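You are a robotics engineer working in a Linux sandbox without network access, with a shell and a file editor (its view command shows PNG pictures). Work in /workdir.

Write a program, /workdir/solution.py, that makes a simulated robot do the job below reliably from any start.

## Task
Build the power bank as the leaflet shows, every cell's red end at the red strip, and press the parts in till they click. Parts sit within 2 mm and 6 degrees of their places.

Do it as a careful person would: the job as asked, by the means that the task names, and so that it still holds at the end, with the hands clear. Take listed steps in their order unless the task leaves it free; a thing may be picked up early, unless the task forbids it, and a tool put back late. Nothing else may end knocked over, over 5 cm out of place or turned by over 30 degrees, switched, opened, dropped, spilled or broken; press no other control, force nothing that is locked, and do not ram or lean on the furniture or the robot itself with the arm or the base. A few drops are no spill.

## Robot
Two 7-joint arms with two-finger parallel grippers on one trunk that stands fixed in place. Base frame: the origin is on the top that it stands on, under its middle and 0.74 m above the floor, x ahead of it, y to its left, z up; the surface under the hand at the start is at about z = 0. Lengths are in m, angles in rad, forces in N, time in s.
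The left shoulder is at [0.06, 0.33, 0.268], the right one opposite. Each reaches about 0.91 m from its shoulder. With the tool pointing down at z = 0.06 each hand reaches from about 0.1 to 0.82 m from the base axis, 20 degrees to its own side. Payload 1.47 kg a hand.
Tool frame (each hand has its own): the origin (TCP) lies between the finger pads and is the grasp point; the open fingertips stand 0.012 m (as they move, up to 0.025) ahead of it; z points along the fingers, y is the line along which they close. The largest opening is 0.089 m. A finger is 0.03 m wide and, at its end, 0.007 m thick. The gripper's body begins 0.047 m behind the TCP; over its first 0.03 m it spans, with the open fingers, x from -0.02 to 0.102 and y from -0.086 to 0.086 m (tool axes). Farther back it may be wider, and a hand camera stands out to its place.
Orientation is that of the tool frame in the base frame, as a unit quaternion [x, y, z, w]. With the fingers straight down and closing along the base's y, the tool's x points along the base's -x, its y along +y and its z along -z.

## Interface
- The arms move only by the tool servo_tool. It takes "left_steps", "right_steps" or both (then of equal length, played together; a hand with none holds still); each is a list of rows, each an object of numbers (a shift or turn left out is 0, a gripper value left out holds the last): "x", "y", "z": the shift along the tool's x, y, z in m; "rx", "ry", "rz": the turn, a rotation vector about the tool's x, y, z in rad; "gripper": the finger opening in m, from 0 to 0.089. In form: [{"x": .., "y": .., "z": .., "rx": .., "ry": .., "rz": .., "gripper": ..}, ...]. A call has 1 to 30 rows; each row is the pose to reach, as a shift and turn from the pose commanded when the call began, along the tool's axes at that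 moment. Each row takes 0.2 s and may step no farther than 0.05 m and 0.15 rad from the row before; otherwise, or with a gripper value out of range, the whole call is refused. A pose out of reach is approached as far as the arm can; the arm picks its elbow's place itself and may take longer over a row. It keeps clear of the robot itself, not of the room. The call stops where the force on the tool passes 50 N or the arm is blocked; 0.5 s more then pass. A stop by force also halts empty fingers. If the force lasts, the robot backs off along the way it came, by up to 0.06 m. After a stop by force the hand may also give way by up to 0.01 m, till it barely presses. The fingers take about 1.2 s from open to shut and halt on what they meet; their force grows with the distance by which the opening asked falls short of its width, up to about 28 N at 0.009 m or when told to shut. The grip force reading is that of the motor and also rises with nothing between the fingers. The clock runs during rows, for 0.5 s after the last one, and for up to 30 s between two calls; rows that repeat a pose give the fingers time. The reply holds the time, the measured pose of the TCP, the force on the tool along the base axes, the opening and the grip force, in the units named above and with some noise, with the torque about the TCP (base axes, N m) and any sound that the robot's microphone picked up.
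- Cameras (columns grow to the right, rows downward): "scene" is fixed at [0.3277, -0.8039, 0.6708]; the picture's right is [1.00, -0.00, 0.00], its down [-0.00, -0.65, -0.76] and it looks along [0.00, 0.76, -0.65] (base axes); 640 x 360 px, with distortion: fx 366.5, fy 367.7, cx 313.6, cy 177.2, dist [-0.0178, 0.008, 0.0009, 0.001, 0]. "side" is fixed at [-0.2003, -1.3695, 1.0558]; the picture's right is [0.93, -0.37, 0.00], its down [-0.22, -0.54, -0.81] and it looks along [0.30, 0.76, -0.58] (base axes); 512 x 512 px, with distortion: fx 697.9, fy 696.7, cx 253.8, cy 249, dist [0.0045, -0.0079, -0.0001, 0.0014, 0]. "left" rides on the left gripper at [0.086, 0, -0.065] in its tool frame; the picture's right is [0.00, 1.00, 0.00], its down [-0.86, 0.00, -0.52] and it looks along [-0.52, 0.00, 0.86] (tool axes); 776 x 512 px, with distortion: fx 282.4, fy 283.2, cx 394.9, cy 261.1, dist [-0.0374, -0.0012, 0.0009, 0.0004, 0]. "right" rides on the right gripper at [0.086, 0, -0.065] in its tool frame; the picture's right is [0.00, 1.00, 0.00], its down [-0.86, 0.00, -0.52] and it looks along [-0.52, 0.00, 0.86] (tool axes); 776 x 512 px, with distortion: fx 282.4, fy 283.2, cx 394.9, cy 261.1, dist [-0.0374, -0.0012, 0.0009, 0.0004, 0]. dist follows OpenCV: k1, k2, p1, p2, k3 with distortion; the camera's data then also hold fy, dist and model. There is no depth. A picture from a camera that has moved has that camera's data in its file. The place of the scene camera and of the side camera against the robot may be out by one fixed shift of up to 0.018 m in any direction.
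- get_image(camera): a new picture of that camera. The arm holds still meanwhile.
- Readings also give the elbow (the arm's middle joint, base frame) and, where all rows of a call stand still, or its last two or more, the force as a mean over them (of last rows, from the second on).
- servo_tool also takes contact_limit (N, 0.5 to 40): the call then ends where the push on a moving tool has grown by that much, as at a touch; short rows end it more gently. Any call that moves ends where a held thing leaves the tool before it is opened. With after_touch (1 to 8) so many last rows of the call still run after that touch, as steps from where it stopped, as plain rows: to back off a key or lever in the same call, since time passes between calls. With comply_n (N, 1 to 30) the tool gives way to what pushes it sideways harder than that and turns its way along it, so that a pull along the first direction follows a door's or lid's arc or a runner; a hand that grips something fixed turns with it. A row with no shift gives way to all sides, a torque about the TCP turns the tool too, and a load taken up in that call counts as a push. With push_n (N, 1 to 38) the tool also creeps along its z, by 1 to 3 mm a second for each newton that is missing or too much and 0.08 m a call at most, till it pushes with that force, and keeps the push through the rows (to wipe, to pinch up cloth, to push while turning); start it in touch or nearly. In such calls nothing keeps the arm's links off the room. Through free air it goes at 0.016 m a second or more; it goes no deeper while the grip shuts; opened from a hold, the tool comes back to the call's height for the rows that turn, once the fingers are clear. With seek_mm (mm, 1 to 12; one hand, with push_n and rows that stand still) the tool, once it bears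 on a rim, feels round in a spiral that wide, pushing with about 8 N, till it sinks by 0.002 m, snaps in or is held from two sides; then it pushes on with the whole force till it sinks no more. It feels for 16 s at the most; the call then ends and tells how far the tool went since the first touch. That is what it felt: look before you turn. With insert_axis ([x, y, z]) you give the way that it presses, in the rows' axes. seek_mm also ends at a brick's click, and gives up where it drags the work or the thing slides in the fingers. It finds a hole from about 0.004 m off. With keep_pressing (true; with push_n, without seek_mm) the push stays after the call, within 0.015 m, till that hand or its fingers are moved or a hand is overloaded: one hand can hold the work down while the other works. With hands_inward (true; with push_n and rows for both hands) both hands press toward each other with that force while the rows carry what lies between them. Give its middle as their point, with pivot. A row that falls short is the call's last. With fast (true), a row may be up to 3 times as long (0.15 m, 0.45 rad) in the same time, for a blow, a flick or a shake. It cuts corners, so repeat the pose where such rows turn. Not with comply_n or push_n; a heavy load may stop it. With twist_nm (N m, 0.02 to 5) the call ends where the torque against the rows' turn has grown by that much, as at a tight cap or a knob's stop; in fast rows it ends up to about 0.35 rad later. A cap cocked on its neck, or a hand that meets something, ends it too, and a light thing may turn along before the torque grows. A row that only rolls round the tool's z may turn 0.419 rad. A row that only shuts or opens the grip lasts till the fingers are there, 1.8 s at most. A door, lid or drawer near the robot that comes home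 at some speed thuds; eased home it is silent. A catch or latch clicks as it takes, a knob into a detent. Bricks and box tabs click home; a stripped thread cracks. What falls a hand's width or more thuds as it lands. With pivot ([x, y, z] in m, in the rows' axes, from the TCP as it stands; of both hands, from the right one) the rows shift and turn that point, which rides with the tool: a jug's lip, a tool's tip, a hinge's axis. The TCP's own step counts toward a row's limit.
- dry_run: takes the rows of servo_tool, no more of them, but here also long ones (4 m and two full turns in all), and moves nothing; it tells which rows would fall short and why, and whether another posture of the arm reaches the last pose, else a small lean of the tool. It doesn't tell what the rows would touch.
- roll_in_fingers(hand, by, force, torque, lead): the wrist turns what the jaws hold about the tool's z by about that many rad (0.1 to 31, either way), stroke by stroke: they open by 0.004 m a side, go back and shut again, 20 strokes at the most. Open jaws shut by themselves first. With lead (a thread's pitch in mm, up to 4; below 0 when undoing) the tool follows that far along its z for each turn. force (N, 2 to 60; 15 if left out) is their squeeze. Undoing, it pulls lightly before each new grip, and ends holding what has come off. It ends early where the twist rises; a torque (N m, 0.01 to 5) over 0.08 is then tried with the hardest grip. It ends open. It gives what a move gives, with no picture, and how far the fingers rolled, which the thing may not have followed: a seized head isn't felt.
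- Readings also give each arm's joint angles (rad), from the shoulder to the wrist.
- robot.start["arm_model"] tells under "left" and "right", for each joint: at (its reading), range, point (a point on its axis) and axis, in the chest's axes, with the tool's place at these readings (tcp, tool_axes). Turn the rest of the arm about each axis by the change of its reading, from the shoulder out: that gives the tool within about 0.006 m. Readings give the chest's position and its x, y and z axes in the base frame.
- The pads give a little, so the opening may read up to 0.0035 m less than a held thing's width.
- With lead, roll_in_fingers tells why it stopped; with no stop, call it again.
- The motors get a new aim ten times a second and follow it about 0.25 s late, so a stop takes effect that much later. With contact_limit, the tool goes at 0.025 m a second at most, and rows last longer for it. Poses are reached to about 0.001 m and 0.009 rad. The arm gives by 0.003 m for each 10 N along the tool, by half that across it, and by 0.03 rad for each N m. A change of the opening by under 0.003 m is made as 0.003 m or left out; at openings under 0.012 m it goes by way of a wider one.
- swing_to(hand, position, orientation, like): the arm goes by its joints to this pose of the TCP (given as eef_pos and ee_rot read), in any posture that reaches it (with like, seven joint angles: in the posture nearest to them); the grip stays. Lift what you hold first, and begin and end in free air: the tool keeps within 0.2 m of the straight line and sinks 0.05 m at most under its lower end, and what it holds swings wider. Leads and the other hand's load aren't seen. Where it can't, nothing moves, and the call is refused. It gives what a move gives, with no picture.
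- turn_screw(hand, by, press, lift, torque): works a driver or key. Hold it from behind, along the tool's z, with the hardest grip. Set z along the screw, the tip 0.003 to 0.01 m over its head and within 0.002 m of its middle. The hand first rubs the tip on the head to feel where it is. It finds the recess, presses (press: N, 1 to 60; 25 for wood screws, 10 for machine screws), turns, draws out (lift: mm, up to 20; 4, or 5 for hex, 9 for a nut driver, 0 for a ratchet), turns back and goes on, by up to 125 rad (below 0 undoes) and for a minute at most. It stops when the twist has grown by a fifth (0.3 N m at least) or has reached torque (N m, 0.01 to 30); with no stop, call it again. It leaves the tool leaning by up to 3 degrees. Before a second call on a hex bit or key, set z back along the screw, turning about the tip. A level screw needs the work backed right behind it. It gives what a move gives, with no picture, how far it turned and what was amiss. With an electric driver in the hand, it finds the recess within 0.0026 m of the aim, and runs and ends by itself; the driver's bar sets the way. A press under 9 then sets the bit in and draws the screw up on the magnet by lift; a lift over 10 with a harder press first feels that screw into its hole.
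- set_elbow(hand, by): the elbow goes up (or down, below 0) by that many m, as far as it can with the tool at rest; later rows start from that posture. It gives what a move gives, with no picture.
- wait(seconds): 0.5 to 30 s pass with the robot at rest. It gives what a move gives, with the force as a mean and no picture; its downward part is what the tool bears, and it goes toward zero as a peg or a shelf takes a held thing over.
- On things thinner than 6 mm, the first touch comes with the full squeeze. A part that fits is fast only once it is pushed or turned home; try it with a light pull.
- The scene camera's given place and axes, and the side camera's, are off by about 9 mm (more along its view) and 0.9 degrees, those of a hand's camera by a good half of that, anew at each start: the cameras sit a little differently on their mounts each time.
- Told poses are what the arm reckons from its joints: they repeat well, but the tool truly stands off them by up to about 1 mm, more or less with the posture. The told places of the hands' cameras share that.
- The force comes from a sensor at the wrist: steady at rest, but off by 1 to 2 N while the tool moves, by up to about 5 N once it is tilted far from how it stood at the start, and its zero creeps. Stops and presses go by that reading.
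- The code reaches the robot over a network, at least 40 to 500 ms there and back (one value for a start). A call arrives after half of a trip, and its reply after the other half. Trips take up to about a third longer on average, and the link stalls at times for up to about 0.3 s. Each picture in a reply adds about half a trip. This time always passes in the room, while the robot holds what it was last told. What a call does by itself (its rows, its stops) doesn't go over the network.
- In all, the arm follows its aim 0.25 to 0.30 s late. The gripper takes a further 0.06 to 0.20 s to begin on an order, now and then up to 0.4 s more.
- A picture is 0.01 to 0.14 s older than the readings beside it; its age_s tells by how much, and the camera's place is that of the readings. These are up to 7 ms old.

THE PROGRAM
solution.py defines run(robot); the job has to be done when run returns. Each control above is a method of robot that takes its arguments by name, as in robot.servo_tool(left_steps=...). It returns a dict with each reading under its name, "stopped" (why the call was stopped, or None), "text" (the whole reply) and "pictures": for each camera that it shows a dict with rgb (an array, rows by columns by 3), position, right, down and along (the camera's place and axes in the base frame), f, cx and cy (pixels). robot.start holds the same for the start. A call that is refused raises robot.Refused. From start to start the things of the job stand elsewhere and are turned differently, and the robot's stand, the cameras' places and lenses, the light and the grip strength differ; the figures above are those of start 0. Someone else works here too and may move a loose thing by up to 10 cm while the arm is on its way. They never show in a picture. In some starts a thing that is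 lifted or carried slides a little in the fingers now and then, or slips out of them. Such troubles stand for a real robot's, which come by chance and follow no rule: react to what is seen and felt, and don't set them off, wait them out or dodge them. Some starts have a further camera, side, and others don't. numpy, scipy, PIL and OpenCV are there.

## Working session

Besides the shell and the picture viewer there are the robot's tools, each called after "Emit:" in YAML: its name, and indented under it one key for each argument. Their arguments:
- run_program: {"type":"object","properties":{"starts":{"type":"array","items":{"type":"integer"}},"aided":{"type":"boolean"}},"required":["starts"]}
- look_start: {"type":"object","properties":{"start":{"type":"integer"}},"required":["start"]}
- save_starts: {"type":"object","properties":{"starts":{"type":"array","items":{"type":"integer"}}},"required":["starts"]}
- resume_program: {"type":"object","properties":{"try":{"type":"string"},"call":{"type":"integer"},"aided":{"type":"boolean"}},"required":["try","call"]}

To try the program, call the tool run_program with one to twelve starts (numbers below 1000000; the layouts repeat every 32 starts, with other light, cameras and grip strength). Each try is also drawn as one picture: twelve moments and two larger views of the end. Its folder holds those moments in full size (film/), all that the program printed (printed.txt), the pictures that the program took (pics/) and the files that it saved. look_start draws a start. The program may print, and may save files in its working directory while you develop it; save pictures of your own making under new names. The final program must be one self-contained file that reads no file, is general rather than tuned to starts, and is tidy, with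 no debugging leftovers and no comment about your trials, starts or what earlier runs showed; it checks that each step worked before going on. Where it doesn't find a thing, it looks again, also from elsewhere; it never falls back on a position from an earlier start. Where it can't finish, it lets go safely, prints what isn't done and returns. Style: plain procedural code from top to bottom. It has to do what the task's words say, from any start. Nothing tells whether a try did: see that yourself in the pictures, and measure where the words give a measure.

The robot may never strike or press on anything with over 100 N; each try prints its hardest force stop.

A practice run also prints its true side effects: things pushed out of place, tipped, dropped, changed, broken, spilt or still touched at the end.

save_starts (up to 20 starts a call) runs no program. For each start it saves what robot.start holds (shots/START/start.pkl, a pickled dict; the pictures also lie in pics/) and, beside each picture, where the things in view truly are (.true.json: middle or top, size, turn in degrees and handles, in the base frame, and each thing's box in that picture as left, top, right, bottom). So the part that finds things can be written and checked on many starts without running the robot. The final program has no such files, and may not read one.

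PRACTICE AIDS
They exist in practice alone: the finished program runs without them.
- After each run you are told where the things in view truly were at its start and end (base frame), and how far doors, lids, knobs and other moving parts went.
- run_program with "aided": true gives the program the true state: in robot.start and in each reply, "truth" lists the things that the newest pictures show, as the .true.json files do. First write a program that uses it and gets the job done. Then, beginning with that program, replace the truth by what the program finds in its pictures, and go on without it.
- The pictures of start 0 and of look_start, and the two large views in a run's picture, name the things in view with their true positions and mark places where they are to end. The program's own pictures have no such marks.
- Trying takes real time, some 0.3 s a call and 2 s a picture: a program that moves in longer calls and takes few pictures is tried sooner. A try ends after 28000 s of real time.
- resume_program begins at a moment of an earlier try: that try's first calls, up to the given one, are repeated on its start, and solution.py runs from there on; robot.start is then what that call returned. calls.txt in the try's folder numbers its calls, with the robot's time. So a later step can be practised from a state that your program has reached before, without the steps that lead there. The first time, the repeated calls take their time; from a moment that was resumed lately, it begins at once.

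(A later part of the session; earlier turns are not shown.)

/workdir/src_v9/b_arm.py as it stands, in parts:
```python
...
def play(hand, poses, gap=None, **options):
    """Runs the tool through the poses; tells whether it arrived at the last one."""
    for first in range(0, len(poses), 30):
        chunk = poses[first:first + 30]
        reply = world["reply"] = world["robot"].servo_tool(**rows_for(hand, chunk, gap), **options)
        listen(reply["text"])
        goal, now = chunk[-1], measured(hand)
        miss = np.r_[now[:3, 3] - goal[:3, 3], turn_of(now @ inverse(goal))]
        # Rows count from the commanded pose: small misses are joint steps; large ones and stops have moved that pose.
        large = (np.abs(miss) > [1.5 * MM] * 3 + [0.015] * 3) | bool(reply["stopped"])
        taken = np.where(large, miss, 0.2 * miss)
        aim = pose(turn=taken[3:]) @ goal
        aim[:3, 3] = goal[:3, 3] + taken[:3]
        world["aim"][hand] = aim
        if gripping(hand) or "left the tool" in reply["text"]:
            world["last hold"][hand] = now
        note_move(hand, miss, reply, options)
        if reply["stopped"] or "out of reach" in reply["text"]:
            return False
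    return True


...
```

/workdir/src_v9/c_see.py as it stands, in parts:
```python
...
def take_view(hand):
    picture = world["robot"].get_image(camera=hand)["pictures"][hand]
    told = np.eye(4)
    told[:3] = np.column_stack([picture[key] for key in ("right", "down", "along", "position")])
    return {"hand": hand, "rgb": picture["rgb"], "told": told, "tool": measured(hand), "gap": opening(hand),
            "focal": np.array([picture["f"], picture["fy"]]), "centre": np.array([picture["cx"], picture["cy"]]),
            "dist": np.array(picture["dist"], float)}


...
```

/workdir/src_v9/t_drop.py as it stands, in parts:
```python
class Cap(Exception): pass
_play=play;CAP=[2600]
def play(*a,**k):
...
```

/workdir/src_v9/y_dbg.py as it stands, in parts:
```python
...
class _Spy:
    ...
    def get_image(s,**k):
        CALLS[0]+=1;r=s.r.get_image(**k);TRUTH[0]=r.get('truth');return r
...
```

Emit:
run_program:
  starts: [142,143,144,145,146,147,148,149,150,151,160,164]

```text
start 142: the program ran to its end; ended at 1009 s after 647 calls; force stops 0; side effects: none; picture: runs/050_start142/film.png
truly, at the start (base frame, m): red contact strip middle [0.462, 0.089, 0.013], turned -94.0 degrees; white contact strip middle [0.422, 0.092, 0.013], turned -94.0 degrees; orange port plate middle [0.26, -0.686, 0.014], turned -81.0 degrees; white torch lens middle [0.236, -0.584, 0.014], turned -81.0 degrees; purple key panel middle [0.244, -0.635, 0.014], turned -81.0 degrees; green round cell middle [0.359, 0.2, 0.013], turned 37.0 degrees; green round cell middle [0.149, 0.174, 0.009], turned 4.0 degrees; green round cell middle [0.308, 0.151, 0.014], turned -94.0 degrees; green round cell middle [0.305, 0.117, 0.014], turned -94.0 degrees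; green round cell middle [0.119, 0.043, 0.009], turned -79.0 degrees; green round cell middle [0.301, 0.049, 0.014], turned -94.0 degrees; green round cell middle [0.298, -0.049, 0.011], turned 106.0 degrees; green round cell middle [0.056, -0.134, 0.009], turned -92.0 degrees; blue socket board middle [0.219, -0.48, 0.02], turned -81.0 degrees; charge display middle [0.227, -0.534, 0.014], turned -81.0 degrees; yellow cell bar middle [0.297, -0.568, 0.016], turned -81.0 degrees
truly, at the end (base frame, m): red contact strip middle [0.355, -0.202, 0.024], turned -90.0 degrees; white contact strip middle [0.285, -0.202, 0.024], turned -90.0 degrees; orange port plate middle [0.32, -0.326, 0.025], turned -90.0 degrees; green round cell middle [0.32, -0.256, 0.024], turned -90.0 degrees; green round cell middle [0.32, -0.277, 0.024], turned -90.0 degrees; green round cell middle [0.32, -0.191, 0.024], turned -90.0 degrees; green round cell middle [0.32, -0.17, 0.024], turned -90.0 degrees; green round cell middle [0.32, -0.213, 0.024], turned -90.0 degrees; green round cell middle [0.32, -0.149, 0.024], turned -90.0 degrees; green round cell middle [0.32, -0.127, 0.024], turned -90.0 degrees; green round cell middle [0.32, -0.234, 0.024], turned -90.0 degrees; blue socket board middle [0.32, -0.306, 0.021], turned -90.0 degrees; charge display middle [0.32, -0.304, 0.028], turned -90.0 degrees; yellow cell bar middle [0.32, -0.201, 0.035], turned -90.0 degrees; orange power bank lid middle [0.32, -0.22, 0.042], turned -90.0 degrees; blue kit mat middle [0.329, -0.563, 0.01], turned -81.0 degrees

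start 143: the program ran to its end; ended at 1530 s after 850 calls; force stops 0; side effects: none; picture: runs/050_start143/film.png
truly, at the start (base frame, m): red contact strip middle [0.461, 0.329, 0.013], turned -90.0 degrees; white contact strip middle [0.421, 0.329, 0.013], turned -90.0 degrees; orange port plate middle [0.195, -0.418, 0.014], turned -90.0 degrees; white torch lens middle [0.188, -0.313, 0.014], turned -90.0 degrees; purple key panel middle [0.188, -0.365, 0.014], turned -90.0 degrees; green round cell middle [0.188, 0.52, 0.009], turned 159.0 degrees; green round cell middle [0.277, 0.432, 0.013], turned -96.0 degrees; green round cell middle [0.348, 0.419, 0.013], turned 157.0 degrees; green round cell middle [0.303, 0.346, 0.014], turned -90.0 degrees; green round cell middle [0.21, 0.355, 0.011], turned 97.0 degrees; green round cell middle [0.27, 0.224, 0.013], turned -82.0 degrees; green round cell middle [0.166, 0.215, 0.009], turned 137.0 degrees; green round cell middle [0.392, 0.206, 0.013], turned -3.0 degrees; blue socket board middle [0.187, -0.208, 0.02], turned -90.0 degrees; charge display middle [0.187, -0.263, 0.014], turned -90.0 degrees; yellow cell bar middle [0.251, -0.307, 0.016], turned -90.0 degrees
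truly, at the end (base frame, m): red contact strip middle [0.355, 0.049, 0.024], turned -90.0 degrees; white contact strip middle [0.285, 0.048, 0.024], turned -90.0 degrees; orange port plate middle [0.32, -0.075, 0.025], turned -90.0 degrees; green round cell middle [0.32, 0.016, 0.024], turned -90.0 degrees; green round cell middle [0.32, 0.123, 0.024], turned -90.0 degrees; green round cell middle [0.32, 0.08, 0.024], turned -90.0 degrees; green round cell middle [0.32, 0.059, 0.024], turned -90.0 degrees; green round cell middle [0.32, -0.027, 0.024], turned -90.0 degrees; green round cell middle [0.32, 0.102, 0.024], turned -90.0 degrees; green round cell middle [0.32, -0.005, 0.024], turned -90.0 degrees; green round cell middle [0.32, 0.038, 0.024], turned -90.0 degrees; blue socket board middle [0.32, -0.056, 0.021], turned -90.0 degrees; charge display middle [0.32, -0.054, 0.028], turned -90.0 degrees; yellow cell bar middle [0.32, 0.049, 0.035], turned -90.0 degrees; orange power bank lid middle [0.32, 0.03, 0.042], turned -90.0 degrees

start 144: the program ran to its end; ended at 1035 s after 625 calls; force stops 1, the hardest at 50 N; side effects: none; picture: runs/050_start144/film.png
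truly, at the start (base frame, m): red contact strip middle [0.485, 0.237, 0.013], turned -83.0 degrees; white contact strip middle [0.445, 0.232, 0.013], turned -83.0 degrees; orange port plate middle [0.212, -0.51, 0.014], turned -95.0 degrees; white torch lens middle [0.214, -0.405, 0.014], turned -95.0 degrees; purple key panel middle [0.21, -0.457, 0.014], turned -95.0 degrees; green round cell middle [0.331, 0.425, 0.009], turned -125.0 degrees; green round cell middle [0.317, 0.302, 0.014], turned 97.0 degrees; green round cell middle [0.078, 0.162, 0.009], turned 161.0 degrees; green round cell middle [0.312, 0.254, 0.016], turned 123.0 degrees; green round cell middle [0.33, 0.2, 0.014], turned 97.0 degrees; green round cell middle [0.176, 0.109, 0.009], turned -109.0 degrees; green round cell middle [0.244, -0.01, 0.009], turned 176.0 degrees; green round cell middle [0.185, -0.003, 0.009], turned -135.0 degrees; blue socket board middle [0.223, -0.3, 0.02], turned -95.0 degrees; charge display middle [0.219, -0.355, 0.014], turned -95.0 degrees; yellow cell bar middle [0.277, -0.405, 0.016], turned -95.0 degrees
truly, at the end (base frame, m): red contact strip middle [0.355, -0.102, 0.024], turned -90.0 degrees; white contact strip middle [0.418, 0.227, 0.006], turned -81.0 degrees; orange port plate middle [0.212, -0.51, 0.014], turned -95.0 degrees; white torch lens middle [0.214, -0.405, 0.014], turned -95.0 degrees; purple key panel middle [0.21, -0.457, 0.014], turned -95.0 degrees; green round cell middle [0.331, 0.425, 0.009], turned -125.0 degrees; green round cell middle [0.277, 0.291, 0.013], turned 99.0 degrees; green round cell middle [0.078, 0.162, 0.009], turned 161.0 degrees; green round cell middle [0.274, 0.24, 0.015], turned 111.0 degrees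; green round cell middle [0.292, 0.19, 0.013], turned 99.0 degrees; green round cell middle [0.176, 0.109, 0.009], turned -109.0 degrees; green round cell middle [0.244, -0.01, 0.009], turned 176.0 degrees; green round cell middle [0.185, -0.003, 0.009], turned -135.0 degrees; blue socket board middle [0.223, -0.3, 0.02], turned -95.0 degrees; charge display middle [0.219, -0.355, 0.014], turned -95.0 degrees; yellow cell bar middle [0.277, -0.405, 0.016], turned -95.0 degrees
Not done, these parts are not built in: white strip, board, display, plate, lens, key, cell, cell, cell, cell, cell, cell, cell, cell, bar, cover

start 145: the program ran to its end; ended at 893 s after 623 calls; force stops 0; side effects: none; picture: runs/050_start145/film.png
truly, at the start (base frame, m): red contact strip middle [0.443, 0.08, 0.013], turned -90.0 degrees; white contact strip middle [0.403, 0.08, 0.013], turned -90.0 degrees; orange port plate middle [0.168, -0.657, 0.014], turned -98.0 degrees; white torch lens middle [0.175, -0.552, 0.014], turned -98.0 degrees; purple key panel middle [0.168, -0.604, 0.014], turned -98.0 degrees; green round cell middle [0.4, 0.309, 0.009], turned -61.0 degrees; green round cell middle [0.254, 0.241, 0.011], turned 30.0 degrees; green round cell middle [0.353, 0.165, 0.013], turned 14.0 degrees; green round cell middle [0.285, 0.097, 0.014], turned -90.0 degrees; green round cell middle [0.285, 0.063, 0.014], turned 90.0 degrees; green round cell middle [0.275, -0.003, 0.015], turned 108.0 degrees; green round cell middle [0.149, 0.065, 0.009], turned 26.0 degrees; green round cell middle [0.285, -0.039, 0.014], turned -90.0 degrees; blue socket board middle [0.19, -0.448, 0.02], turned -98.0 degrees; charge display middle [0.182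, -0.503, 0.014], turned -98.0 degrees; yellow cell bar middle [0.239, -0.556, 0.016], turned -98.0 degrees
truly, at the end (base frame, m): red contact strip middle [0.355, -0.202, 0.024], turned -90.0 degrees; white contact strip middle [0.285, -0.202, 0.024], turned -90.0 degrees; orange port plate middle [0.32, -0.325, 0.025], turned -90.0 degrees; white torch lens middle [0.282, -0.306, 0.025], turned -90.0 degrees; purple key panel middle [0.358, -0.306, 0.025], turned -90.0 degrees; green round cell middle [0.32, -0.255, 0.024], turned -90.0 degrees; green round cell middle [0.32, -0.277, 0.024], turned -90.0 degrees; green round cell middle [0.32, -0.234, 0.024], turned -90.0 degrees; green round cell middle [0.32, -0.213, 0.024], turned -90.0 degrees; green round cell middle [0.32, -0.191, 0.024], turned -90.0 degrees; green round cell middle [0.32, -0.17, 0.024], turned -90.0 degrees; green round cell middle [0.32, -0.148, 0.024], turned -90.0 degrees; green round cell middle [0.32, -0.127, 0.024], turned -90.0 degrees; blue socket board middle [0.32, -0.306, 0.021], turned -90.0 degrees; charge display middle [0.32, -0.304, 0.028], turned -90.0 degrees; yellow cell bar middle [0.32, -0.201, 0.035], turned -90.0 degrees

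start 146: the program ran to its end; ended at 1100 s after 705 calls; force stops 0; side effects: none; picture: runs/050_start146/film.png
truly, at the start (base frame, m): red contact strip middle [0.469, 0.157, 0.013], turned -96.0 degrees; white contact strip middle [0.43, 0.161, 0.013], turned -96.0 degrees; orange port plate middle [0.202, -0.534, 0.014], turned -87.0 degrees; white torch lens middle [0.189, -0.429, 0.014], turned -87.0 degrees; purple key panel middle [0.192, -0.481, 0.014], turned -87.0 degrees; green round cell middle [0.343, 0.371, 0.009], turned 126.0 degrees; green round cell middle [0.321, 0.258, 0.014], turned 84.0 degrees; green round cell middle [0.131, 0.184, 0.009], turned 121.0 degrees; green round cell middle [0.314, 0.19, 0.014], turned -96.0 degrees; green round cell middle [0.37, 0.171, 0.013], turned 2.0 degrees; green round cell middle [0.307, 0.123, 0.014], turned -96.0 degrees; green round cell middle [0.308, 0.04, 0.015], turned -18.0 degrees; green round cell middle [0.399, 0.015, 0.009], turned -96.0 degrees; blue socket board middle [0.183, -0.325, 0.02], turned -87.0 degrees; charge display middle [0.186, -0.379, 0.014], turned -87.0 degrees; yellow cell bar middle [0.251, -0.421, 0.016], turned -87.0 degrees
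truly, at the end (base frame, m): red contact strip middle [0.356, -0.101, 0.024], turned -90.0 degrees; white contact strip middle [0.285, -0.101, 0.024], turned -90.0 degrees; orange port plate middle [0.32, -0.225, 0.025], turned -90.0 degrees; white torch lens middle [0.283, -0.206, 0.025], turned -91.0 degrees; purple key panel middle [0.358, -0.206, 0.025], turned -90.0 degrees; green round cell middle [0.32, -0.091, 0.024], turned -90.0 degrees; green round cell middle [0.32, -0.112, 0.024], turned -90.0 degrees; green round cell middle [0.32, -0.134, 0.024], turned -90.0 degrees; green round cell middle [0.32, -0.07, 0.024], turned -90.0 degrees; green round cell middle [0.32, -0.048, 0.024], turned -90.0 degrees; green round cell middle [0.32, -0.027, 0.024], turned -90.0 degrees; green round cell middle [0.32, -0.177, 0.024], turned -90.0 degrees; green round cell middle [0.32, -0.155, 0.024], turned -91.0 degrees; blue socket board middle [0.32, -0.206, 0.021], turned -90.0 degrees; charge display middle [0.32, -0.204, 0.028], turned -90.0 degrees; yellow cell bar middle [0.32, -0.101, 0.035], turned -90.0 degrees

start 147: the program ran to its end; ended at 1023 s after 661 calls; force stops 0; side effects: none; picture: runs/050_start147/film.png
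truly, at the start (base frame, m): red contact strip middle [0.451, 0.29, 0.013], turned -90.0 degrees; white contact strip middle [0.411, 0.29, 0.013], turned -90.0 degrees; orange port plate middle [0.194, -0.432, 0.014], turned -115.0 degrees; white torch lens middle [0.232, -0.334, 0.014], turned -115.0 degrees; purple key panel middle [0.21, -0.381, 0.014], turned -115.0 degrees; green round cell middle [0.174, 0.413, 0.009], turned 35.0 degrees; green round cell middle [0.292, 0.375, 0.014], turned 90.0 degrees; green round cell middle [0.292, 0.341, 0.014], turned -90.0 degrees; green round cell middle [0.336, 0.298, 0.013], turned 107.0 degrees; green round cell middle [0.165, 0.347, 0.009], turned 139.0 degrees; green round cell middle [0.098, 0.135, 0.009], turned 32.0 degrees; green round cell middle [0.347, 0.184, 0.013], turned -54.0 degrees; green round cell middle [0.2, 0.098, 0.009], turned -119.0 degrees; blue socket board middle [0.277, -0.239, 0.02], turned -115.0 degrees; charge display middle [0.253, -0.289, 0.014], turned -115.0 degrees; yellow cell bar middle [0.291, -0.356, 0.016], turned -115.0 degrees
truly, at the end (base frame, m): red contact strip middle [0.355, -0.002, 0.024], turned -90.0 degrees; white contact strip middle [0.285, -0.002, 0.024], turned -90.0 degrees; orange port plate middle [0.32, -0.125, 0.025], turned -90.0 degrees; white torch lens middle [0.282, -0.106, 0.025], turned -89.0 degrees; purple key panel middle [0.358, -0.106, 0.025], turned -91.0 degrees; green round cell middle [0.32, -0.034, 0.024], turned 90.0 degrees; green round cell middle [0.32, 0.073, 0.024], turned -90.0 degrees; green round cell middle [0.32, -0.012, 0.024], turned -90.0 degrees; green round cell middle [0.32, 0.009, 0.024], turned -90.0 degrees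; green round cell middle [0.32, -0.077, 0.024], turned -90.0 degrees; green round cell middle [0.32, -0.055, 0.024], turned -90.0 degrees; green round cell middle [0.32, 0.052, 0.024], turned -90.0 degrees; green round cell middle [0.32, 0.03, 0.024], turned -90.0 degrees; blue socket board middle [0.32, -0.106, 0.021], turned -90.0 degrees; charge display middle [0.32, -0.104, 0.028], turned -90.0 degrees; yellow cell bar middle [0.32, -0.001, 0.035], turned -90.0 degrees

start 148: the program ran to its end; ended at 1097 s after 659 calls; force stops 0; side effects: none; picture: runs/050_start148/film.png
truly, at the start (base frame, m): red contact strip middle [0.461, 0.095, 0.013], turned -85.0 degrees; white contact strip middle [0.421, 0.091, 0.013], turned -85.0 degrees; orange port plate middle [0.284, -0.656, 0.014], turned -92.0 degrees; white torch lens middle [0.281, -0.55, 0.014], turned -92.0 degrees; purple key panel middle [0.279, -0.602, 0.014], turned -92.0 degrees; green round cell middle [0.293, 0.2, 0.014], turned -85.0 degrees; green round cell middle [0.296, 0.166, 0.014], turned 95.0 degrees; green round cell middle [0.142, 0.051, 0.009], turned 166.0 degrees; green round cell middle [0.19, 0.062, 0.009], turned -176.0 degrees; green round cell middle [0.305, 0.064, 0.014], turned 95.0 degrees; green round cell middle [0.066, -0.112, 0.009], turned -108.0 degrees; green round cell middle [0.165, -0.2, 0.009], turned 153.0 degrees; green round cell middle [0.09, -0.176, 0.009], turned -75.0 degrees; blue socket board middle [0.285, -0.445, 0.02], turned -92.0 degrees; charge display middle [0.283, -0.5, 0.014], turned -92.0 degrees; yellow cell bar middle [0.344, -0.548, 0.016], turned -92.0 degrees
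truly, at the end (base frame, m): red contact strip middle [0.355, -0.202, 0.024], turned -90.0 degrees; white contact strip middle [0.285, -0.202, 0.024], turned -90.0 degrees; orange port plate middle [0.32, -0.325, 0.025], turned -90.0 degrees; white torch lens middle [0.282, -0.306, 0.025], turned -90.0 degrees; purple key panel middle [0.358, -0.306, 0.025], turned -90.0 degrees; green round cell middle [0.32, -0.255, 0.024], turned -90.0 degrees; green round cell middle [0.32, -0.234, 0.024], turned -90.0 degrees; green round cell middle [0.32, -0.148, 0.024], turned -90.0 degrees; green round cell middle [0.32, -0.127, 0.024], turned -90.0 degrees; green round cell middle [0.32, -0.17, 0.024], turned -90.0 degrees; green round cell middle [0.32, -0.191, 0.024], turned -90.0 degrees; green round cell middle [0.32, -0.213, 0.024], turned -90.0 degrees; green round cell middle [0.32, -0.277, 0.024], turned -90.0 degrees; blue socket board middle [0.32, -0.306, 0.021], turned -90.0 degrees; charge display middle [0.32, -0.304, 0.028], turned -90.0 degrees; yellow cell bar middle [0.32, -0.201, 0.035], turned -90.0 degrees

start 149: the program ran to its end; ended at 1047 s after 662 calls; force stops 0; side effects: none; picture: runs/050_start149/film.png
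truly, at the start (base frame, m): red contact strip middle [0.443, 0.08, 0.013], turned -90.0 degrees; white contact strip middle [0.403, 0.08, 0.013], turned -90.0 degrees; orange port plate middle [0.233, -0.643, 0.014], turned -100.0 degrees; white torch lens middle [0.244, -0.538, 0.014], turned -100.0 degrees; purple key panel middle [0.235, -0.59, 0.014], turned -100.0 degrees; green round cell middle [0.099, 0.171, 0.009], turned 151.0 degrees; green round cell middle [0.18, 0.264, 0.009], turned -2.0 degrees; green round cell middle [0.285, 0.131, 0.014], turned -90.0 degrees; green round cell middle [0.356, 0.128, 0.013], turned -169.0 degrees; green round cell middle [0.285, 0.063, 0.014], turned 90.0 degrees; green round cell middle [0.285, 0.029, 0.014], turned -90.0 degrees; green round cell middle [0.147, 0.016, 0.009], turned -168.0 degrees; green round cell middle [0.285, -0.039, 0.014], turned -90.0 degrees; blue socket board middle [0.261, -0.435, 0.02], turned -100.0 degrees; charge display middle [0.252, -0.489, 0.014], turned -100.0 degrees; yellow cell bar middle [0.306, -0.544, 0.016], turned -100.0 degrees
truly, at the end (base frame, m): red contact strip middle [0.355, -0.202, 0.024], turned -90.0 degrees; white contact strip middle [0.285, -0.202, 0.024], turned -90.0 degrees; orange port plate middle [0.32, -0.326, 0.025], turned -90.0 degrees; white torch lens middle [0.283, -0.306, 0.025], turned -90.0 degrees; purple key panel middle [0.358, -0.306, 0.025], turned -90.0 degrees; green round cell middle [0.32, -0.255, 0.024], turned -90.0 degrees; green round cell middle [0.32, -0.277, 0.024], turned -90.0 degrees; green round cell middle [0.32, -0.213, 0.024], turned -90.0 degrees; green round cell middle [0.32, -0.234, 0.024], turned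 -90.0 degrees; green round cell middle [0.32, -0.191, 0.024], turned -90.0 degrees; green round cell middle [0.32, -0.17, 0.024], turned -90.0 degrees; green round cell middle [0.32, -0.148, 0.024], turned -90.0 degrees; green round cell middle [0.32, -0.127, 0.024], turned -90.0 degrees; blue socket board middle [0.32, -0.306, 0.021], turned -90.0 degrees; charge display middle [0.32, -0.304, 0.028], turned -90.0 degrees; yellow cell bar middle [0.32, -0.201, 0.035], turned -90.0 degrees

start 150: the program ran to its end; ended at 1074 s after 605 calls; force stops 0; side effects: none; picture: runs/050_start150/film.png
truly, at the start (base frame, m): red contact strip middle [0.448, 0.118, 0.013], turned -89.0 degrees; white contact strip middle [0.408, 0.117, 0.013], turned -89.0 degrees; orange port plate middle [0.153, -0.631, 0.014], turned -102.0 degrees; white torch lens middle [0.168, -0.527, 0.014], turned -102.0 degrees; purple key panel middle [0.157, -0.578, 0.014], turned -102.0 degrees; green round cell middle [0.319, 0.263, 0.012], turned 6.0 degrees; green round cell middle [0.177, 0.147, 0.009], turned 30.0 degrees; green round cell middle [0.289, 0.165, 0.014], turned -89.0 degrees; green round cell middle [0.132, 0.073, 0.009], turned -60.0 degrees; green round cell middle [0.291, 0.097, 0.014], turned 91.0 degrees; green round cell middle [0.291, 0.063, 0.014], turned -89.0 degrees; green round cell middle [0.176, -0.111, 0.009], turned 79.0 degrees; green round cell middle [0.3, -0.073, 0.009], turned 82.0 degrees; blue socket board middle [0.189, -0.424, 0.02], turned -102.0 degrees; charge display middle [0.178, -0.478, 0.014], turned -102.0 degrees; yellow cell bar middle [0.23, -0.535, 0.016], turned -102.0 degrees
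truly, at the end (base frame, m): red contact strip middle [0.356, -0.202, 0.024], turned -90.0 degrees; white contact strip middle [0.285, -0.202, 0.024], turned -90.0 degrees; orange port plate middle [0.32, -0.325, 0.025], turned -90.0 degrees; white torch lens middle [0.282, -0.306, 0.025], turned -90.0 degrees; purple key panel middle [0.358, -0.306, 0.025], turned -90.0 degrees; green round cell middle [0.32, -0.277, 0.024], turned -90.0 degrees; green round cell middle [0.32, -0.148, 0.024], turned 90.0 degrees; green round cell middle [0.32, -0.255, 0.024], turned -90.0 degrees; green round cell middle [0.32, -0.17, 0.024], turned -90.0 degrees; green round cell middle [0.32, -0.212, 0.024], turned -90.0 degrees; green round cell middle [0.32, -0.191, 0.024], turned -90.0 degrees; green round cell middle [0.32, -0.127, 0.024], turned -90.0 degrees; green round cell middle [0.32, -0.234, 0.024], turned -90.0 degrees; blue socket board middle [0.32, -0.306, 0.021], turned -90.0 degrees; charge display middle [0.32, -0.304, 0.028], turned -90.0 degrees; yellow cell bar middle [0.32, -0.201, 0.035], turned -90.0 degrees

start 151: the program ran to its end; ended at 1510 s after 771 calls; force stops 0; side effects: none; picture: runs/050_start151/film.png
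truly, at the start (base frame, m): red contact strip middle [0.422, 0.038, 0.013], turned -90.0 degrees; white contact strip middle [0.382, 0.038, 0.013], turned -90.0 degrees; orange port plate middle [0.167, -0.751, 0.014], turned -60.0 degrees; white torch lens middle [0.108, -0.663, 0.014], turned -60.0 degrees; purple key panel middle [0.134, -0.708, 0.014], turned -60.0 degrees; green round cell middle [0.273, 0.232, 0.009], turned 0.0 degrees; green round cell middle [0.264, 0.123, 0.014], turned 90.0 degrees; green round cell middle [0.119, 0.113, 0.009], turned 29.0 degrees; green round cell middle [0.11, 0.051, 0.009], turned -177.0 degrees; green round cell middle [0.312, 0.025, 0.013], turned 99.0 degrees; green round cell middle [0.264, -0.013, 0.014], turned -90.0 degrees; green round cell middle [0.256, -0.067, 0.015], turned 69.0 degrees; green round cell middle [0.046, -0.186, 0.009], turned -41.0 degrees; blue socket board middle [0.055, -0.573, 0.02], turned -60.0 degrees; charge display middle [0.083, -0.62, 0.014], turned -60.0 degrees; yellow cell bar middle [0.16, -0.627, 0.016], turned -60.0 degrees
truly, at the end (base frame, m): red contact strip middle [0.306, -0.252, 0.024], turned -90.0 degrees; white contact strip middle [0.235, -0.252, 0.024], turned -90.0 degrees; orange port plate middle [0.271, -0.375, 0.025], turned -90.0 degrees; white torch lens middle [0.233, -0.356, 0.025], turned -90.0 degrees; purple key panel middle [0.308, -0.356, 0.025], turned -90.0 degrees; green round cell middle [0.27, -0.305, 0.024], turned -90.0 degrees; green round cell middle [0.27, -0.284, 0.024], turned -90.0 degrees; green round cell middle [0.27, -0.241, 0.024], turned 90.0 degrees; green round cell middle [0.27, -0.262, 0.024], turned 90.0 degrees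; green round cell middle [0.27, -0.177, 0.024], turned -89.0 degrees; green round cell middle [0.27, -0.198, 0.024], turned -90.0 degrees; green round cell middle [0.27, -0.22, 0.024], turned -90.0 degrees; green round cell middle [0.27, -0.327, 0.024], turned -90.0 degrees; blue socket board middle [0.27, -0.356, 0.021], turned -90.0 degrees; charge display middle [0.27, -0.354, 0.028], turned -90.0 degrees; yellow cell bar middle [0.27, -0.251, 0.035], turned -90.0 degrees

start 160: the program ran to its end; ended at 1264 s after 701 calls; force stops 0; side effects: none; picture: runs/050_start160/film.png
truly, at the start (base frame, m): red contact strip middle [0.443, 0.28, 0.013], turned -90.0 degrees; white contact strip middle [0.403, 0.28, 0.013], turned -90.0 degrees; orange port plate middle [0.27, -0.45, 0.014], turned -78.0 degrees; white torch lens middle [0.242, -0.349, 0.014], turned -78.0 degrees; purple key panel middle [0.253, -0.4, 0.014], turned -78.0 degrees; green round cell middle [0.161, 0.461, 0.009], turned 31.0 degrees; green round cell middle [0.171, 0.411, 0.009], turned 131.0 degrees; green round cell middle [0.336, 0.346, 0.013], turned -10.0 degrees; green round cell middle [0.364, 0.321, 0.013], turned 15.0 degrees; green round cell middle [0.285, 0.263, 0.014], turned 90.0 degrees; green round cell middle [0.285, 0.229, 0.014], turned -90.0 degrees; green round cell middle [0.285, 0.195, 0.014], turned 90.0 degrees; green round cell middle [0.275, 0.142, 0.013], turned -104.0 degrees; blue socket board middle [0.22, -0.246, 0.02], turned -78.0 degrees; charge display middle [0.232, -0.3, 0.014], turned -78.0 degrees; yellow cell bar middle [0.303, -0.331, 0.016], turned -78.0 degrees
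truly, at the end (base frame, m): red contact strip middle [0.356, -0.002, 0.024], turned -90.0 degrees; white contact strip middle [0.285, -0.001, 0.024], turned -90.0 degrees; orange port plate middle [0.32, -0.125, 0.025], turned -90.0 degrees; white torch lens middle [0.282, -0.106, 0.025], turned -90.0 degrees; purple key panel middle [0.358, -0.105, 0.025], turned -89.0 degrees; green round cell middle [0.32, -0.055, 0.024], turned -90.0 degrees; green round cell middle [0.32, -0.077, 0.024], turned -90.0 degrees; green round cell middle [0.32, -0.012, 0.024], turned 90.0 degrees; green round cell middle [0.32, -0.034, 0.024], turned -90.0 degrees; green round cell middle [0.32, 0.009, 0.024], turned -90.0 degrees; green round cell middle [0.32, 0.073, 0.024], turned -90.0 degrees; green round cell middle [0.32, 0.052, 0.024], turned -90.0 degrees; green round cell middle [0.32, 0.03, 0.024], turned -90.0 degrees; blue socket board middle [0.32, -0.106, 0.021], turned -90.0 degrees; charge display middle [0.32, -0.104, 0.028], turned -90.0 degrees; yellow cell bar middle [0.32, -0.001, 0.035], turned -90.0 degrees

start 164: the program ran to its end; ended at 1194 s after 691 calls; force stops 0; side effects: none; picture: runs/050_start164/film.png
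truly, at the start (base frame, m): red contact strip middle [0.448, 0.31, 0.013], turned -88.0 degrees; white contact strip middle [0.408, 0.309, 0.013], turned -88.0 degrees; orange port plate middle [0.288, -0.475, 0.014], turned -70.0 degrees; white torch lens middle [0.245, -0.378, 0.014], turned -70.0 degrees; purple key panel middle [0.263, -0.427, 0.014], turned -70.0 degrees; green round cell middle [0.237, 0.458, 0.009], turned -76.0 degrees; green round cell middle [0.287, 0.39, 0.014], turned 92.0 degrees; green round cell middle [0.199, 0.349, 0.011], turned 86.0 degrees; green round cell middle [0.344, 0.308, 0.013], turned 6.0 degrees; green round cell middle [0.117, 0.191, 0.009], turned 18.0 degrees; green round cell middle [0.281, 0.258, 0.016], turned 41.0 degrees; green round cell middle [0.186, 0.172, 0.009], turned -64.0 degrees; green round cell middle [0.146, 0.002, 0.009], turned -106.0 degrees; blue socket board middle [0.209, -0.28, 0.02], turned -70.0 degrees; charge display middle [0.228, -0.331, 0.014], turned -70.0 degrees; yellow cell bar middle [0.303, -0.352, 0.016], turned -70.0 degrees
truly, at the end (base frame, m): red contact strip middle [0.355, -0.001, 0.024], turned -90.0 degrees; white contact strip middle [0.285, -0.002, 0.024], turned -90.0 degrees; orange port plate middle [0.32, -0.125, 0.025], turned -90.0 degrees; white torch lens middle [0.282, -0.106, 0.025], turned -90.0 degrees; purple key panel middle [0.358, -0.106, 0.025], turned -90.0 degrees; green round cell middle [0.32, -0.034, 0.024], turned 90.0 degrees; green round cell middle [0.32, 0.073, 0.024], turned -90.0 degrees; green round cell middle [0.32, -0.077, 0.024], turned -90.0 degrees; green round cell middle [0.32, 0.052, 0.024], turned -90.0 degrees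; green round cell middle [0.32, -0.055, 0.024], turned -90.0 degrees; green round cell middle [0.32, 0.009, 0.024], turned -90.0 degrees; green round cell middle [0.32, -0.012, 0.024], turned -90.0 degrees; green round cell middle [0.32, 0.03, 0.024], turned -90.0 degrees; blue socket board middle [0.32, -0.106, 0.021], turned -90.0 degrees; charge display middle [0.32, -0.104, 0.028], turned -90.0 degrees; yellow cell bar middle [0.32, -0.001, 0.035], turned -90.0 degrees
```

```bash
cd /workdir && ls runs/050_start144/pics | grep png | tr '\n' ' ' && awk '{print $1,$2,$4}' runs/050_start144/calls.txt | sed -n '115,260p' | tr '\n' ';' | sed 's/servo_tool/s/g; s/dry_run/d/g; s/get_image/IMG/g'
```

```text
000_left.png 000_right.png 000_scene.png 000_side.png 009_left.png 012_left.png 016_left.png 019_left.png 025_right.png 029_right.png 032_right.png 036_right.png 039_right.png 043_right.png 046_right.png 050_right.png 053_right.png 057_right.png 060_right.png 069_left.png 073_left.png 076_left.png 080_left.png 083_left.png 087_left.png 090_left.png 094_left.png 098_left.png 102_left.png 113_left.png 130_left.png 134_left.png 137_left.png 151_left.png 154_left.png 157_left.png 161_left.png 164_left.png 179_left.png 182_left.png 185_left.png 189_left.png 192_left.png 207_left.png 210_left.png 213_left.png 216_left.png 221_left.png 235_left.png 238_left.png 241_left.png 245_left.png 248_left.png 262_left.png 265_left.png 269_left.png 272_left.png 275_left.png 289_left.png 292_left.png 296_left.png 299_left.png 302_left.png 319_left.png 322_left.png 325_left.png 329_left.png 332_left.png 346_left.png 349_left.png 352_left.png 355_left.png 358_left.png 372_left.png 375_left.png 378_left.png 381_left.png 385_left.png 401_left.png 404_left.png 408_left.png 411_left.png 414_left.png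 428_left.png 431_left.png 434_left.png 437_left.png 440_left.png 454_left.png 457_left.png 460_left.png 463_left.png 466_left.png 481_left.png 484_left.png 487_left.png 490_left.png 494_left.png 507_left.png 510_left.png 513_left.png 516_left.png 520_left.png 533_left.png 536_left.png 539_left.png 542_left.png 546_left.png 560_left.png 563_left.png 566_left.png 569_left.png 572_left.png 586_left.png 589_left.png 592_left.png 595_left.png 598_left.png 612_left.png 615_left.png 618_left.png 621_left.png 624_left.png 639_left.png 642_left.png 645_left.png 648_left.png 651_left.png 665_left.png 668_left.png 671_left.png 674_left.png 115 185.8 d;116 187.0 s;117 187.1 IMG;118 187.6 d;119 187.7 d;120 189.3 s;121 190.5 s;122 193.5 s;123 194.9 s;124 196.7 s;125 197.8 s;126 198.6 s;127 198.7 d;128 201.9 s;129 202.0 IMG;130 202.1 d;131 205.8 s;132 205.8 IMG;133 206.0 d;134 210.0 s;135 210.1 IMG;136 210.2 d;137 213.8 s;138 213.9 IMG;139 220.0 d;140 223.0 s;141 223.1 IMG;142 223.3 d;143 224.7 s;144 225.7 s;145 229.7 s;146 230.5 s;147 231.9 s;148 233.7 s;149 235.3 s;150 236.4 s;151 236.5 d;152 243.1 s;153 245.9 s;154 246.0 IMG;155 246.1 d;156 249.7 s;157 249.8 IMG;158 250.0 d;159 254.0 s;160 254.1 IMG;161 254.2 d;162 257.8 s;163 257.9 IMG;164 263.8 d;165 265.2 s;166 265.3 IMG;167 265.5 d;168 266.9 s;169 267.9 s;170 271.8 s;171 272.6 s;172 274.6 s;173 276.0 s;174 277.6 s;175 278.6 s;176 278.7 d;177 285.3 s;178 287.9 s;179 288.1 IMG;180 288.2 d;181 291.8 s;182 291.9 IMG;183 292.0 d;184 296.1 s;185 296.1 IMG;186 296.3 d;187 299.9 s;188 300.0 IMG;189 305.6 d;190 312.6 s;191 314.2 s;192 314.5 IMG;193 314.6 d;194 316.2 s;195 318.0 s;196 319.4 s;197 322.7 s;198 323.6 s;199 324.4 s;200 325.2 s;201 326.6 s;202 327.6 s;203 327.7 d;204 330.9 s;205 331.0 IMG;206 331.2 d;207 334.8 s;208 334.9 IMG;209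 335.0 d;210 339.0 s;211 339.1 IMG;212 339.2 d;213 342.9 s;214 343.0 IMG;215 348.6 d;216 351.6 s;217 351.7 IMG;218 351.9 d;219 353.3 s;220 354.5 s;221 358.2 s;222 359.0 s;223 360.6 s;224 362.0 s;225 363.7 s;226 364.7 s;227 364.8 d;228 371.4 s;229 374.2 s;230 374.3 IMG;231 374.5 d;232 378.1 s;233 378.2 IMG;234 378.3 d;235 382.3 s;236 382.4 IMG;237 382.6 d;238 386.2 s;239 386.3 IMG;240 392.8 d;241 394.2 s;242 394.3 IMG;243 394.5 d;244 395.9 s;245 397.1 s;246 400.8 s;247 401.6 s;248 403.6 s;249 405.1 s;250 406.7 s;251 407.7 s;252 407.8 d;253 414.4 s;254 417.2 s;255 417.3 IMG;256 417.5 d;257 421.1 s;258 421.2 IMG;259 421.3 d;260 425.4 s;
```

View /workdir/runs/050_start144/film.png

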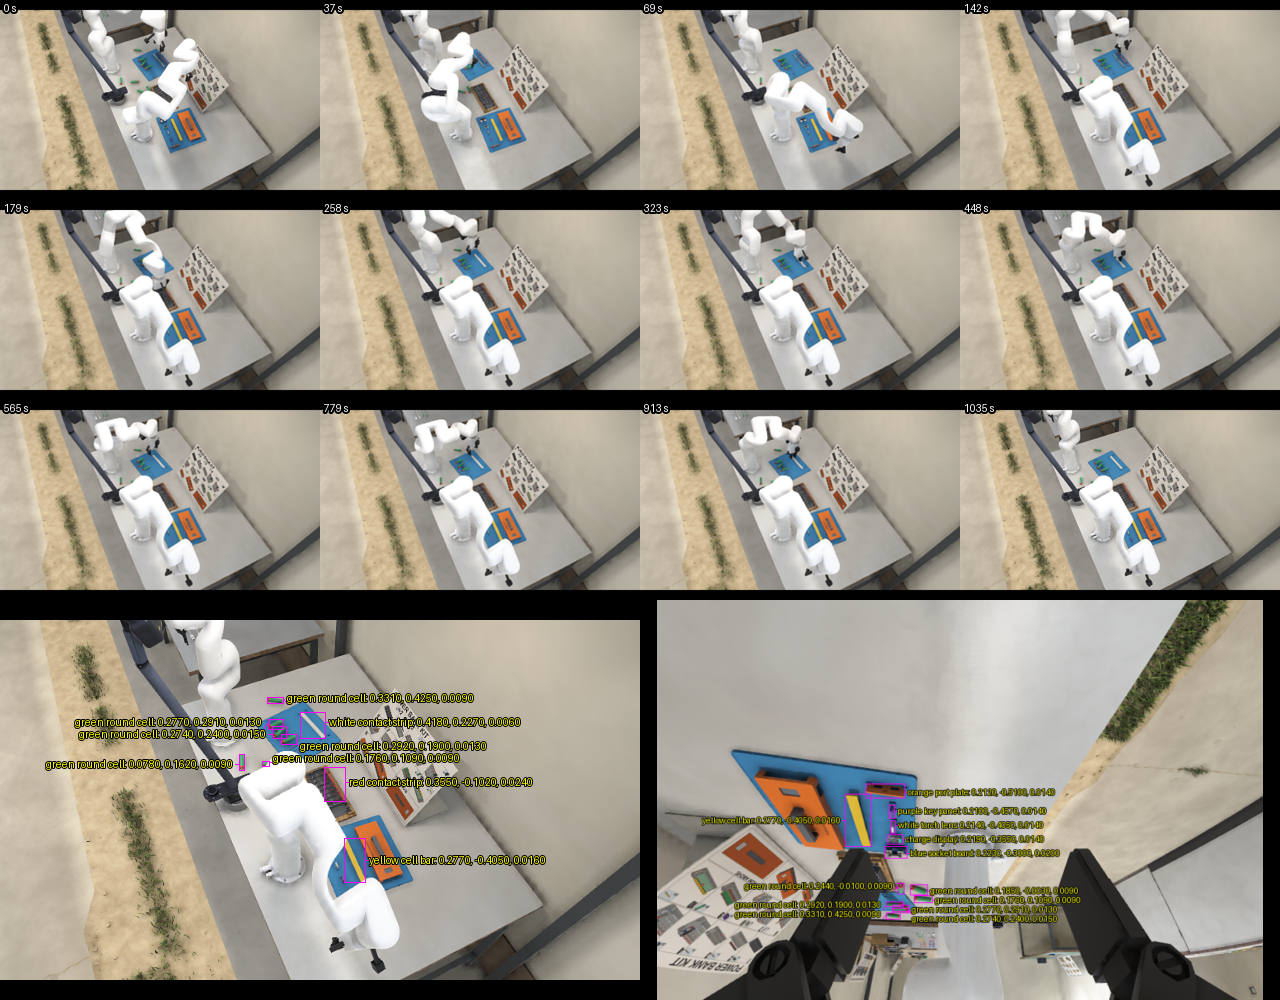

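```bash
cd /workdir && export OMP_NUM_THREADS=1 && ./mkd.sh t_drop.py && sed -i 's/CAP=\[2600\]/CAP=[520]/' solution.py && python3 - <<'E'
import cv2,glob,numpy as np
F=['134','137','151','154','157','161','164','179','182','185','189','192']
ims=[cv2.resize(cv2.imread('runs/050_start144/pics/%s_left.png'%f),(517,341)) for f in F]
for i,f in zip(ims,F): cv2.putText(i,f,(5,20),0,.7,(0,0,255),2)
cv2.imwrite('v/m1.png',np.vstack([np.hstack(ims[k:k+3]) for k in range(0,12,3)]))
E
```

```text
2079 ../solution.py
```

View /workdir/v/m1.png

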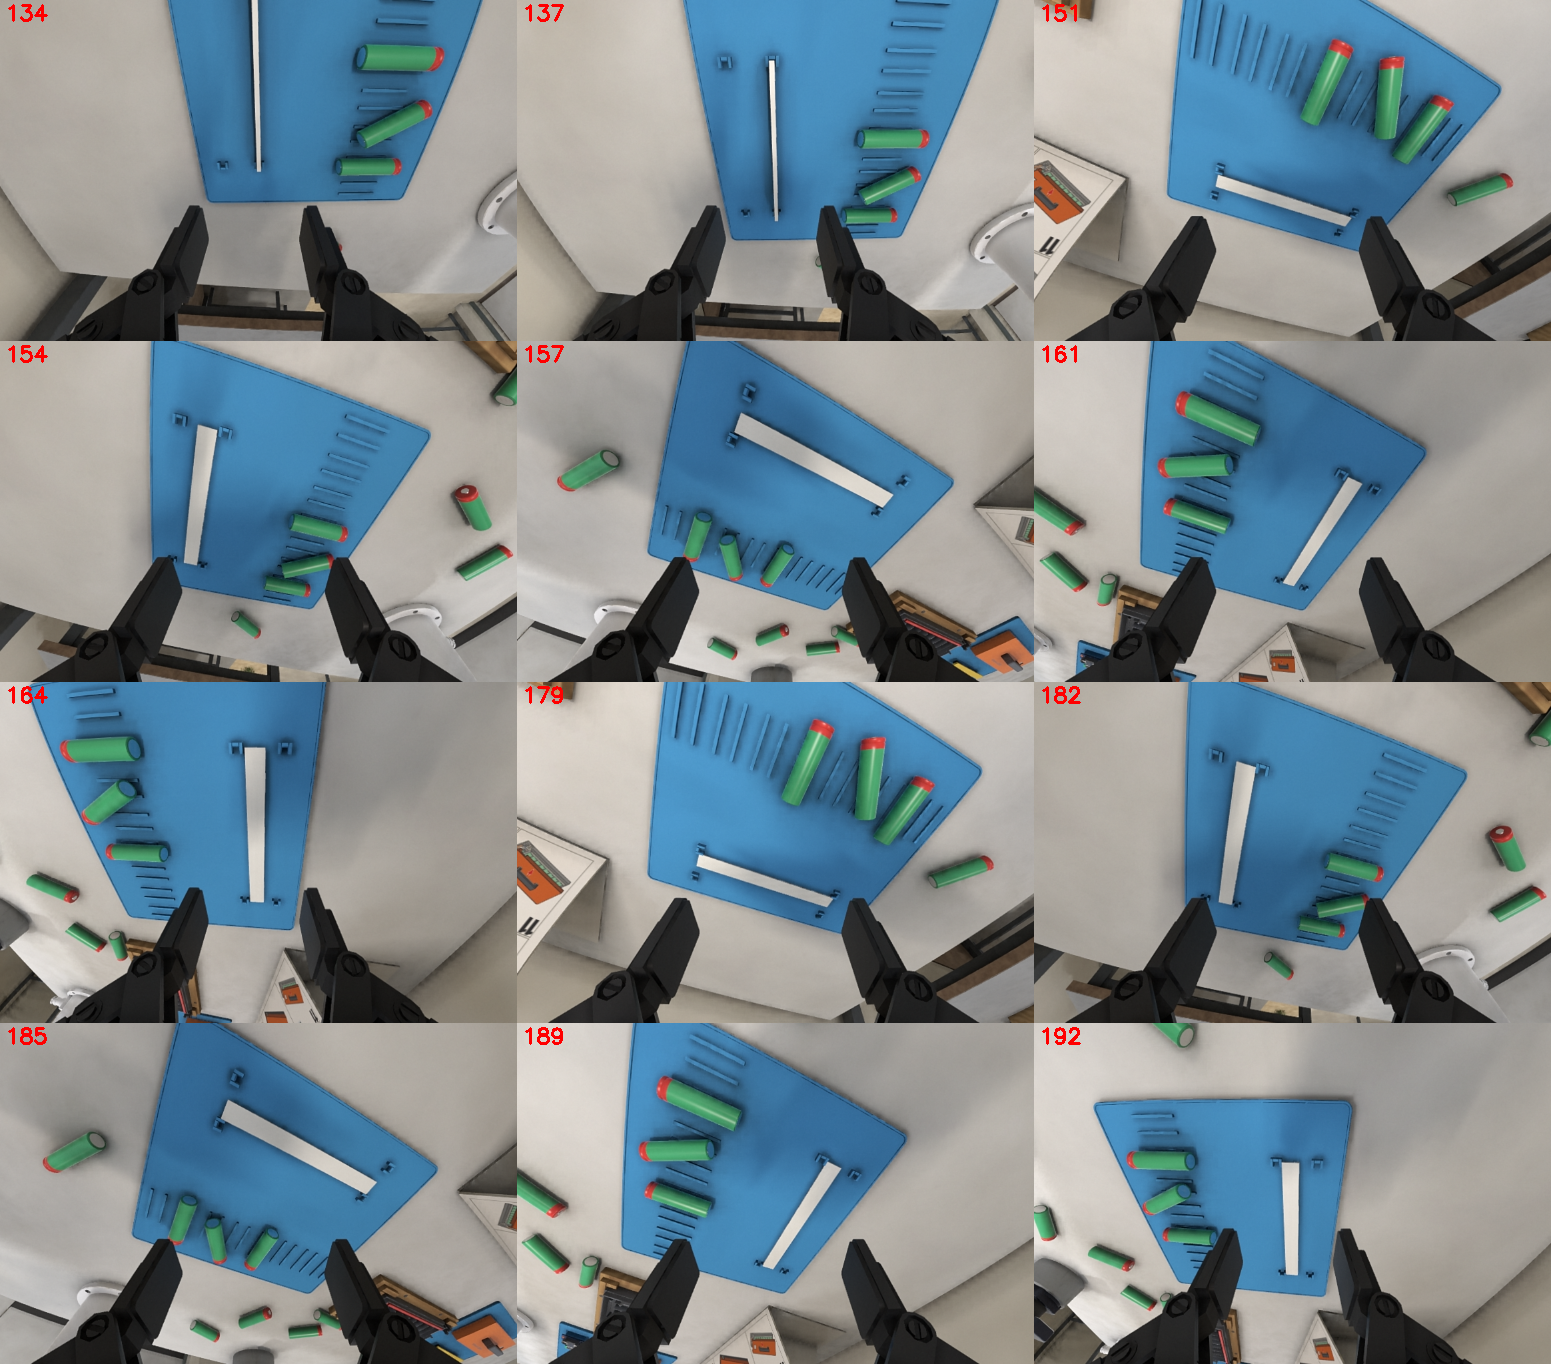

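Emit:
run_program:
  starts: [144]

```text
start 144: the program ran to its end; ended at 524 s after 358 calls; force stops 0; side effects: none; picture: runs/051_start144/film.png
truly, at the start (base frame, m): red contact strip middle [0.485, 0.237, 0.013], turned -83.0 degrees; white contact strip middle [0.445, 0.232, 0.013], turned -83.0 degrees; orange port plate middle [0.212, -0.51, 0.014], turned -95.0 degrees; white torch lens middle [0.214, -0.405, 0.014], turned -95.0 degrees; purple key panel middle [0.21, -0.457, 0.014], turned -95.0 degrees; green round cell middle [0.331, 0.425, 0.009], turned -125.0 degrees; green round cell middle [0.317, 0.302, 0.014], turned 97.0 degrees; green round cell middle [0.078, 0.162, 0.009], turned 161.0 degrees; green round cell middle [0.312, 0.254, 0.016], turned 123.0 degrees; green round cell middle [0.33, 0.2, 0.014], turned 97.0 degrees; green round cell middle [0.176, 0.109, 0.009], turned -109.0 degrees; green round cell middle [0.244, -0.01, 0.009], turned 176.0 degrees; green round cell middle [0.185, -0.003, 0.009], turned -135.0 degrees; blue socket board middle [0.223, -0.3, 0.02], turned -95.0 degrees; charge display middle [0.219, -0.355, 0.014], turned -95.0 degrees; yellow cell bar middle [0.277, -0.405, 0.016], turned -95.0 degrees
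truly, at the end (base frame, m): red contact strip middle [0.355, -0.102, 0.024], turned -90.0 degrees; white contact strip middle [0.285, -0.102, 0.024], turned -90.0 degrees; orange port plate middle [0.32, -0.225, 0.025], turned -90.0 degrees; white torch lens middle [0.282, -0.206, 0.025], turned -90.0 degrees; purple key panel middle [0.358, -0.206, 0.025], turned -90.0 degrees; green round cell middle [0.32, -0.027, 0.024], turned 90.0 degrees; green round cell middle [0.318, 0.302, 0.014], turned 97.0 degrees; green round cell middle [0.078, 0.162, 0.009], turned 161.0 degrees; green round cell middle [0.313, 0.254, 0.016], turned 123.0 degrees; green round cell middle [0.33, 0.2, 0.014], turned 97.0 degrees; green round cell middle [0.176, 0.109, 0.009], turned -109.0 degrees; green round cell middle [0.244, -0.01, 0.009], turned 176.0 degrees; green round cell middle [0.185, -0.003, 0.009], turned -135.0 degrees; blue socket board middle [0.32, -0.206, 0.021], turned -90.0 degrees; charge display middle [0.32, -0.204, 0.028], turned -90.0 degrees; yellow cell bar middle [0.277, -0.405, 0.016], turned -95.0 degrees
CAP
```

```bash
cd /workdir && cat res.sh mkres.py; cat > solution.py <<'E'
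def run(robot):
    print('\n'.join(l for l in robot.start['text'].split('\n') if not l.startswith(('right_','chest'))))
    r=robot.get_image(camera='left');r=robot.get_image(camera='scene')
E
```

```text
#!/bin/bash
for d in runs/$1_start*; do echo -n "${d#runs/}: "; awk '/^DROPPED/{d=d"D"} /the held thing left/{d=d"s"} /^plan/{n++} /MISSED/{d=d"m"} /  drag/{d=d"g"} /handover/{d=d"h"} /  placed/{d=d"p"} /^RESULT/{t=substr($NF,2); if(d!=""&&d!="p"||$(NF-3)!="True") printf "%s%s[%s %ds%s] ",$2,"",d,t-l,$(NF-3)=="True"?"":" FAIL"; l=t; d=""} /^CAP/{printf "CAP[%s]",d}' $d/notes.txt; echo; done
from off import *
import base64
# mkres.py run call : state as of the last view at or before that call
d=glob.glob('runs/%s*'%sys.argv[1])[0];call=int(sys.argv[2]);V=loadrun(d);W=[v for v in V if v['call']<=call];v=W[-1]
post={h:0 for h in HANDS}
for l in open(d+'/log.txt'):
    m=re.match(r' swing (\d+) (\w) t\d+ (\[.*?\])',l)
    if m and int(m[1])<=call:
        h='left' if m[2]=='l' else 'right';q=eval(m[3]);post[h]=0 if abs(q[2])<1.2 else int(np.sign(q[2]*-OUTER_SIDE[h]))
S={'mount':{h:[w for w in W if w['hand']==h][-1]['mount'] for h in HANDS},'table colour':world['table colour'],'case':v['case'],'built':v['built'],'loose':v['loose'],'posture':post,
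   'parked':{h:h!=v['hand'] for h in HANDS},'front':v['case']['left'][0,3]+.08,'jig':('jig',raised(v['case']['left'],.013))}
for h in HANDS:
    if not S['mount'][h].any(): S['mount'][h]=world['mount'][h]
def plain(x):
    if isinstance(x,np.ndarray): return ('ARR',x.tolist(),str(x.dtype))
    if isinstance(x,dict): return {k:plain(y) for k,y in x.items()}
    if isinstance(x,(list,tuple)): return type(x)(plain(y) for y in x)
    if isinstance(x,np.generic): return x.item()
    return x
open('src/t_res.py','w').write('''
inf=np.inf
def unplain(x):
    if isinstance(x,tuple) and len(x)==3 and isinstance(x[0],str) and x[0]=='ARR': return np.array(x[1],x[2])
    if isinstance(x,dict): return {k:unplain(y) for k,y in x.items()}
    if isinstance(x,(list,tuple)): return type(x)(unplain(y) for y in x)
    return x
STATE=unplain(%r)
PLAN=unplain(%r)
def resume(robot):
    CALLS[0]=%d
    world.update(STATE,robot=_Spy(robot),reply=robot.start,clicks=0,aim={})
    for h in HANDS: world['aim'][h]=measured(h)
'''%(plain(S),plain(v['plan']),call))
print(post,v['tag'],len(v['built']))
```

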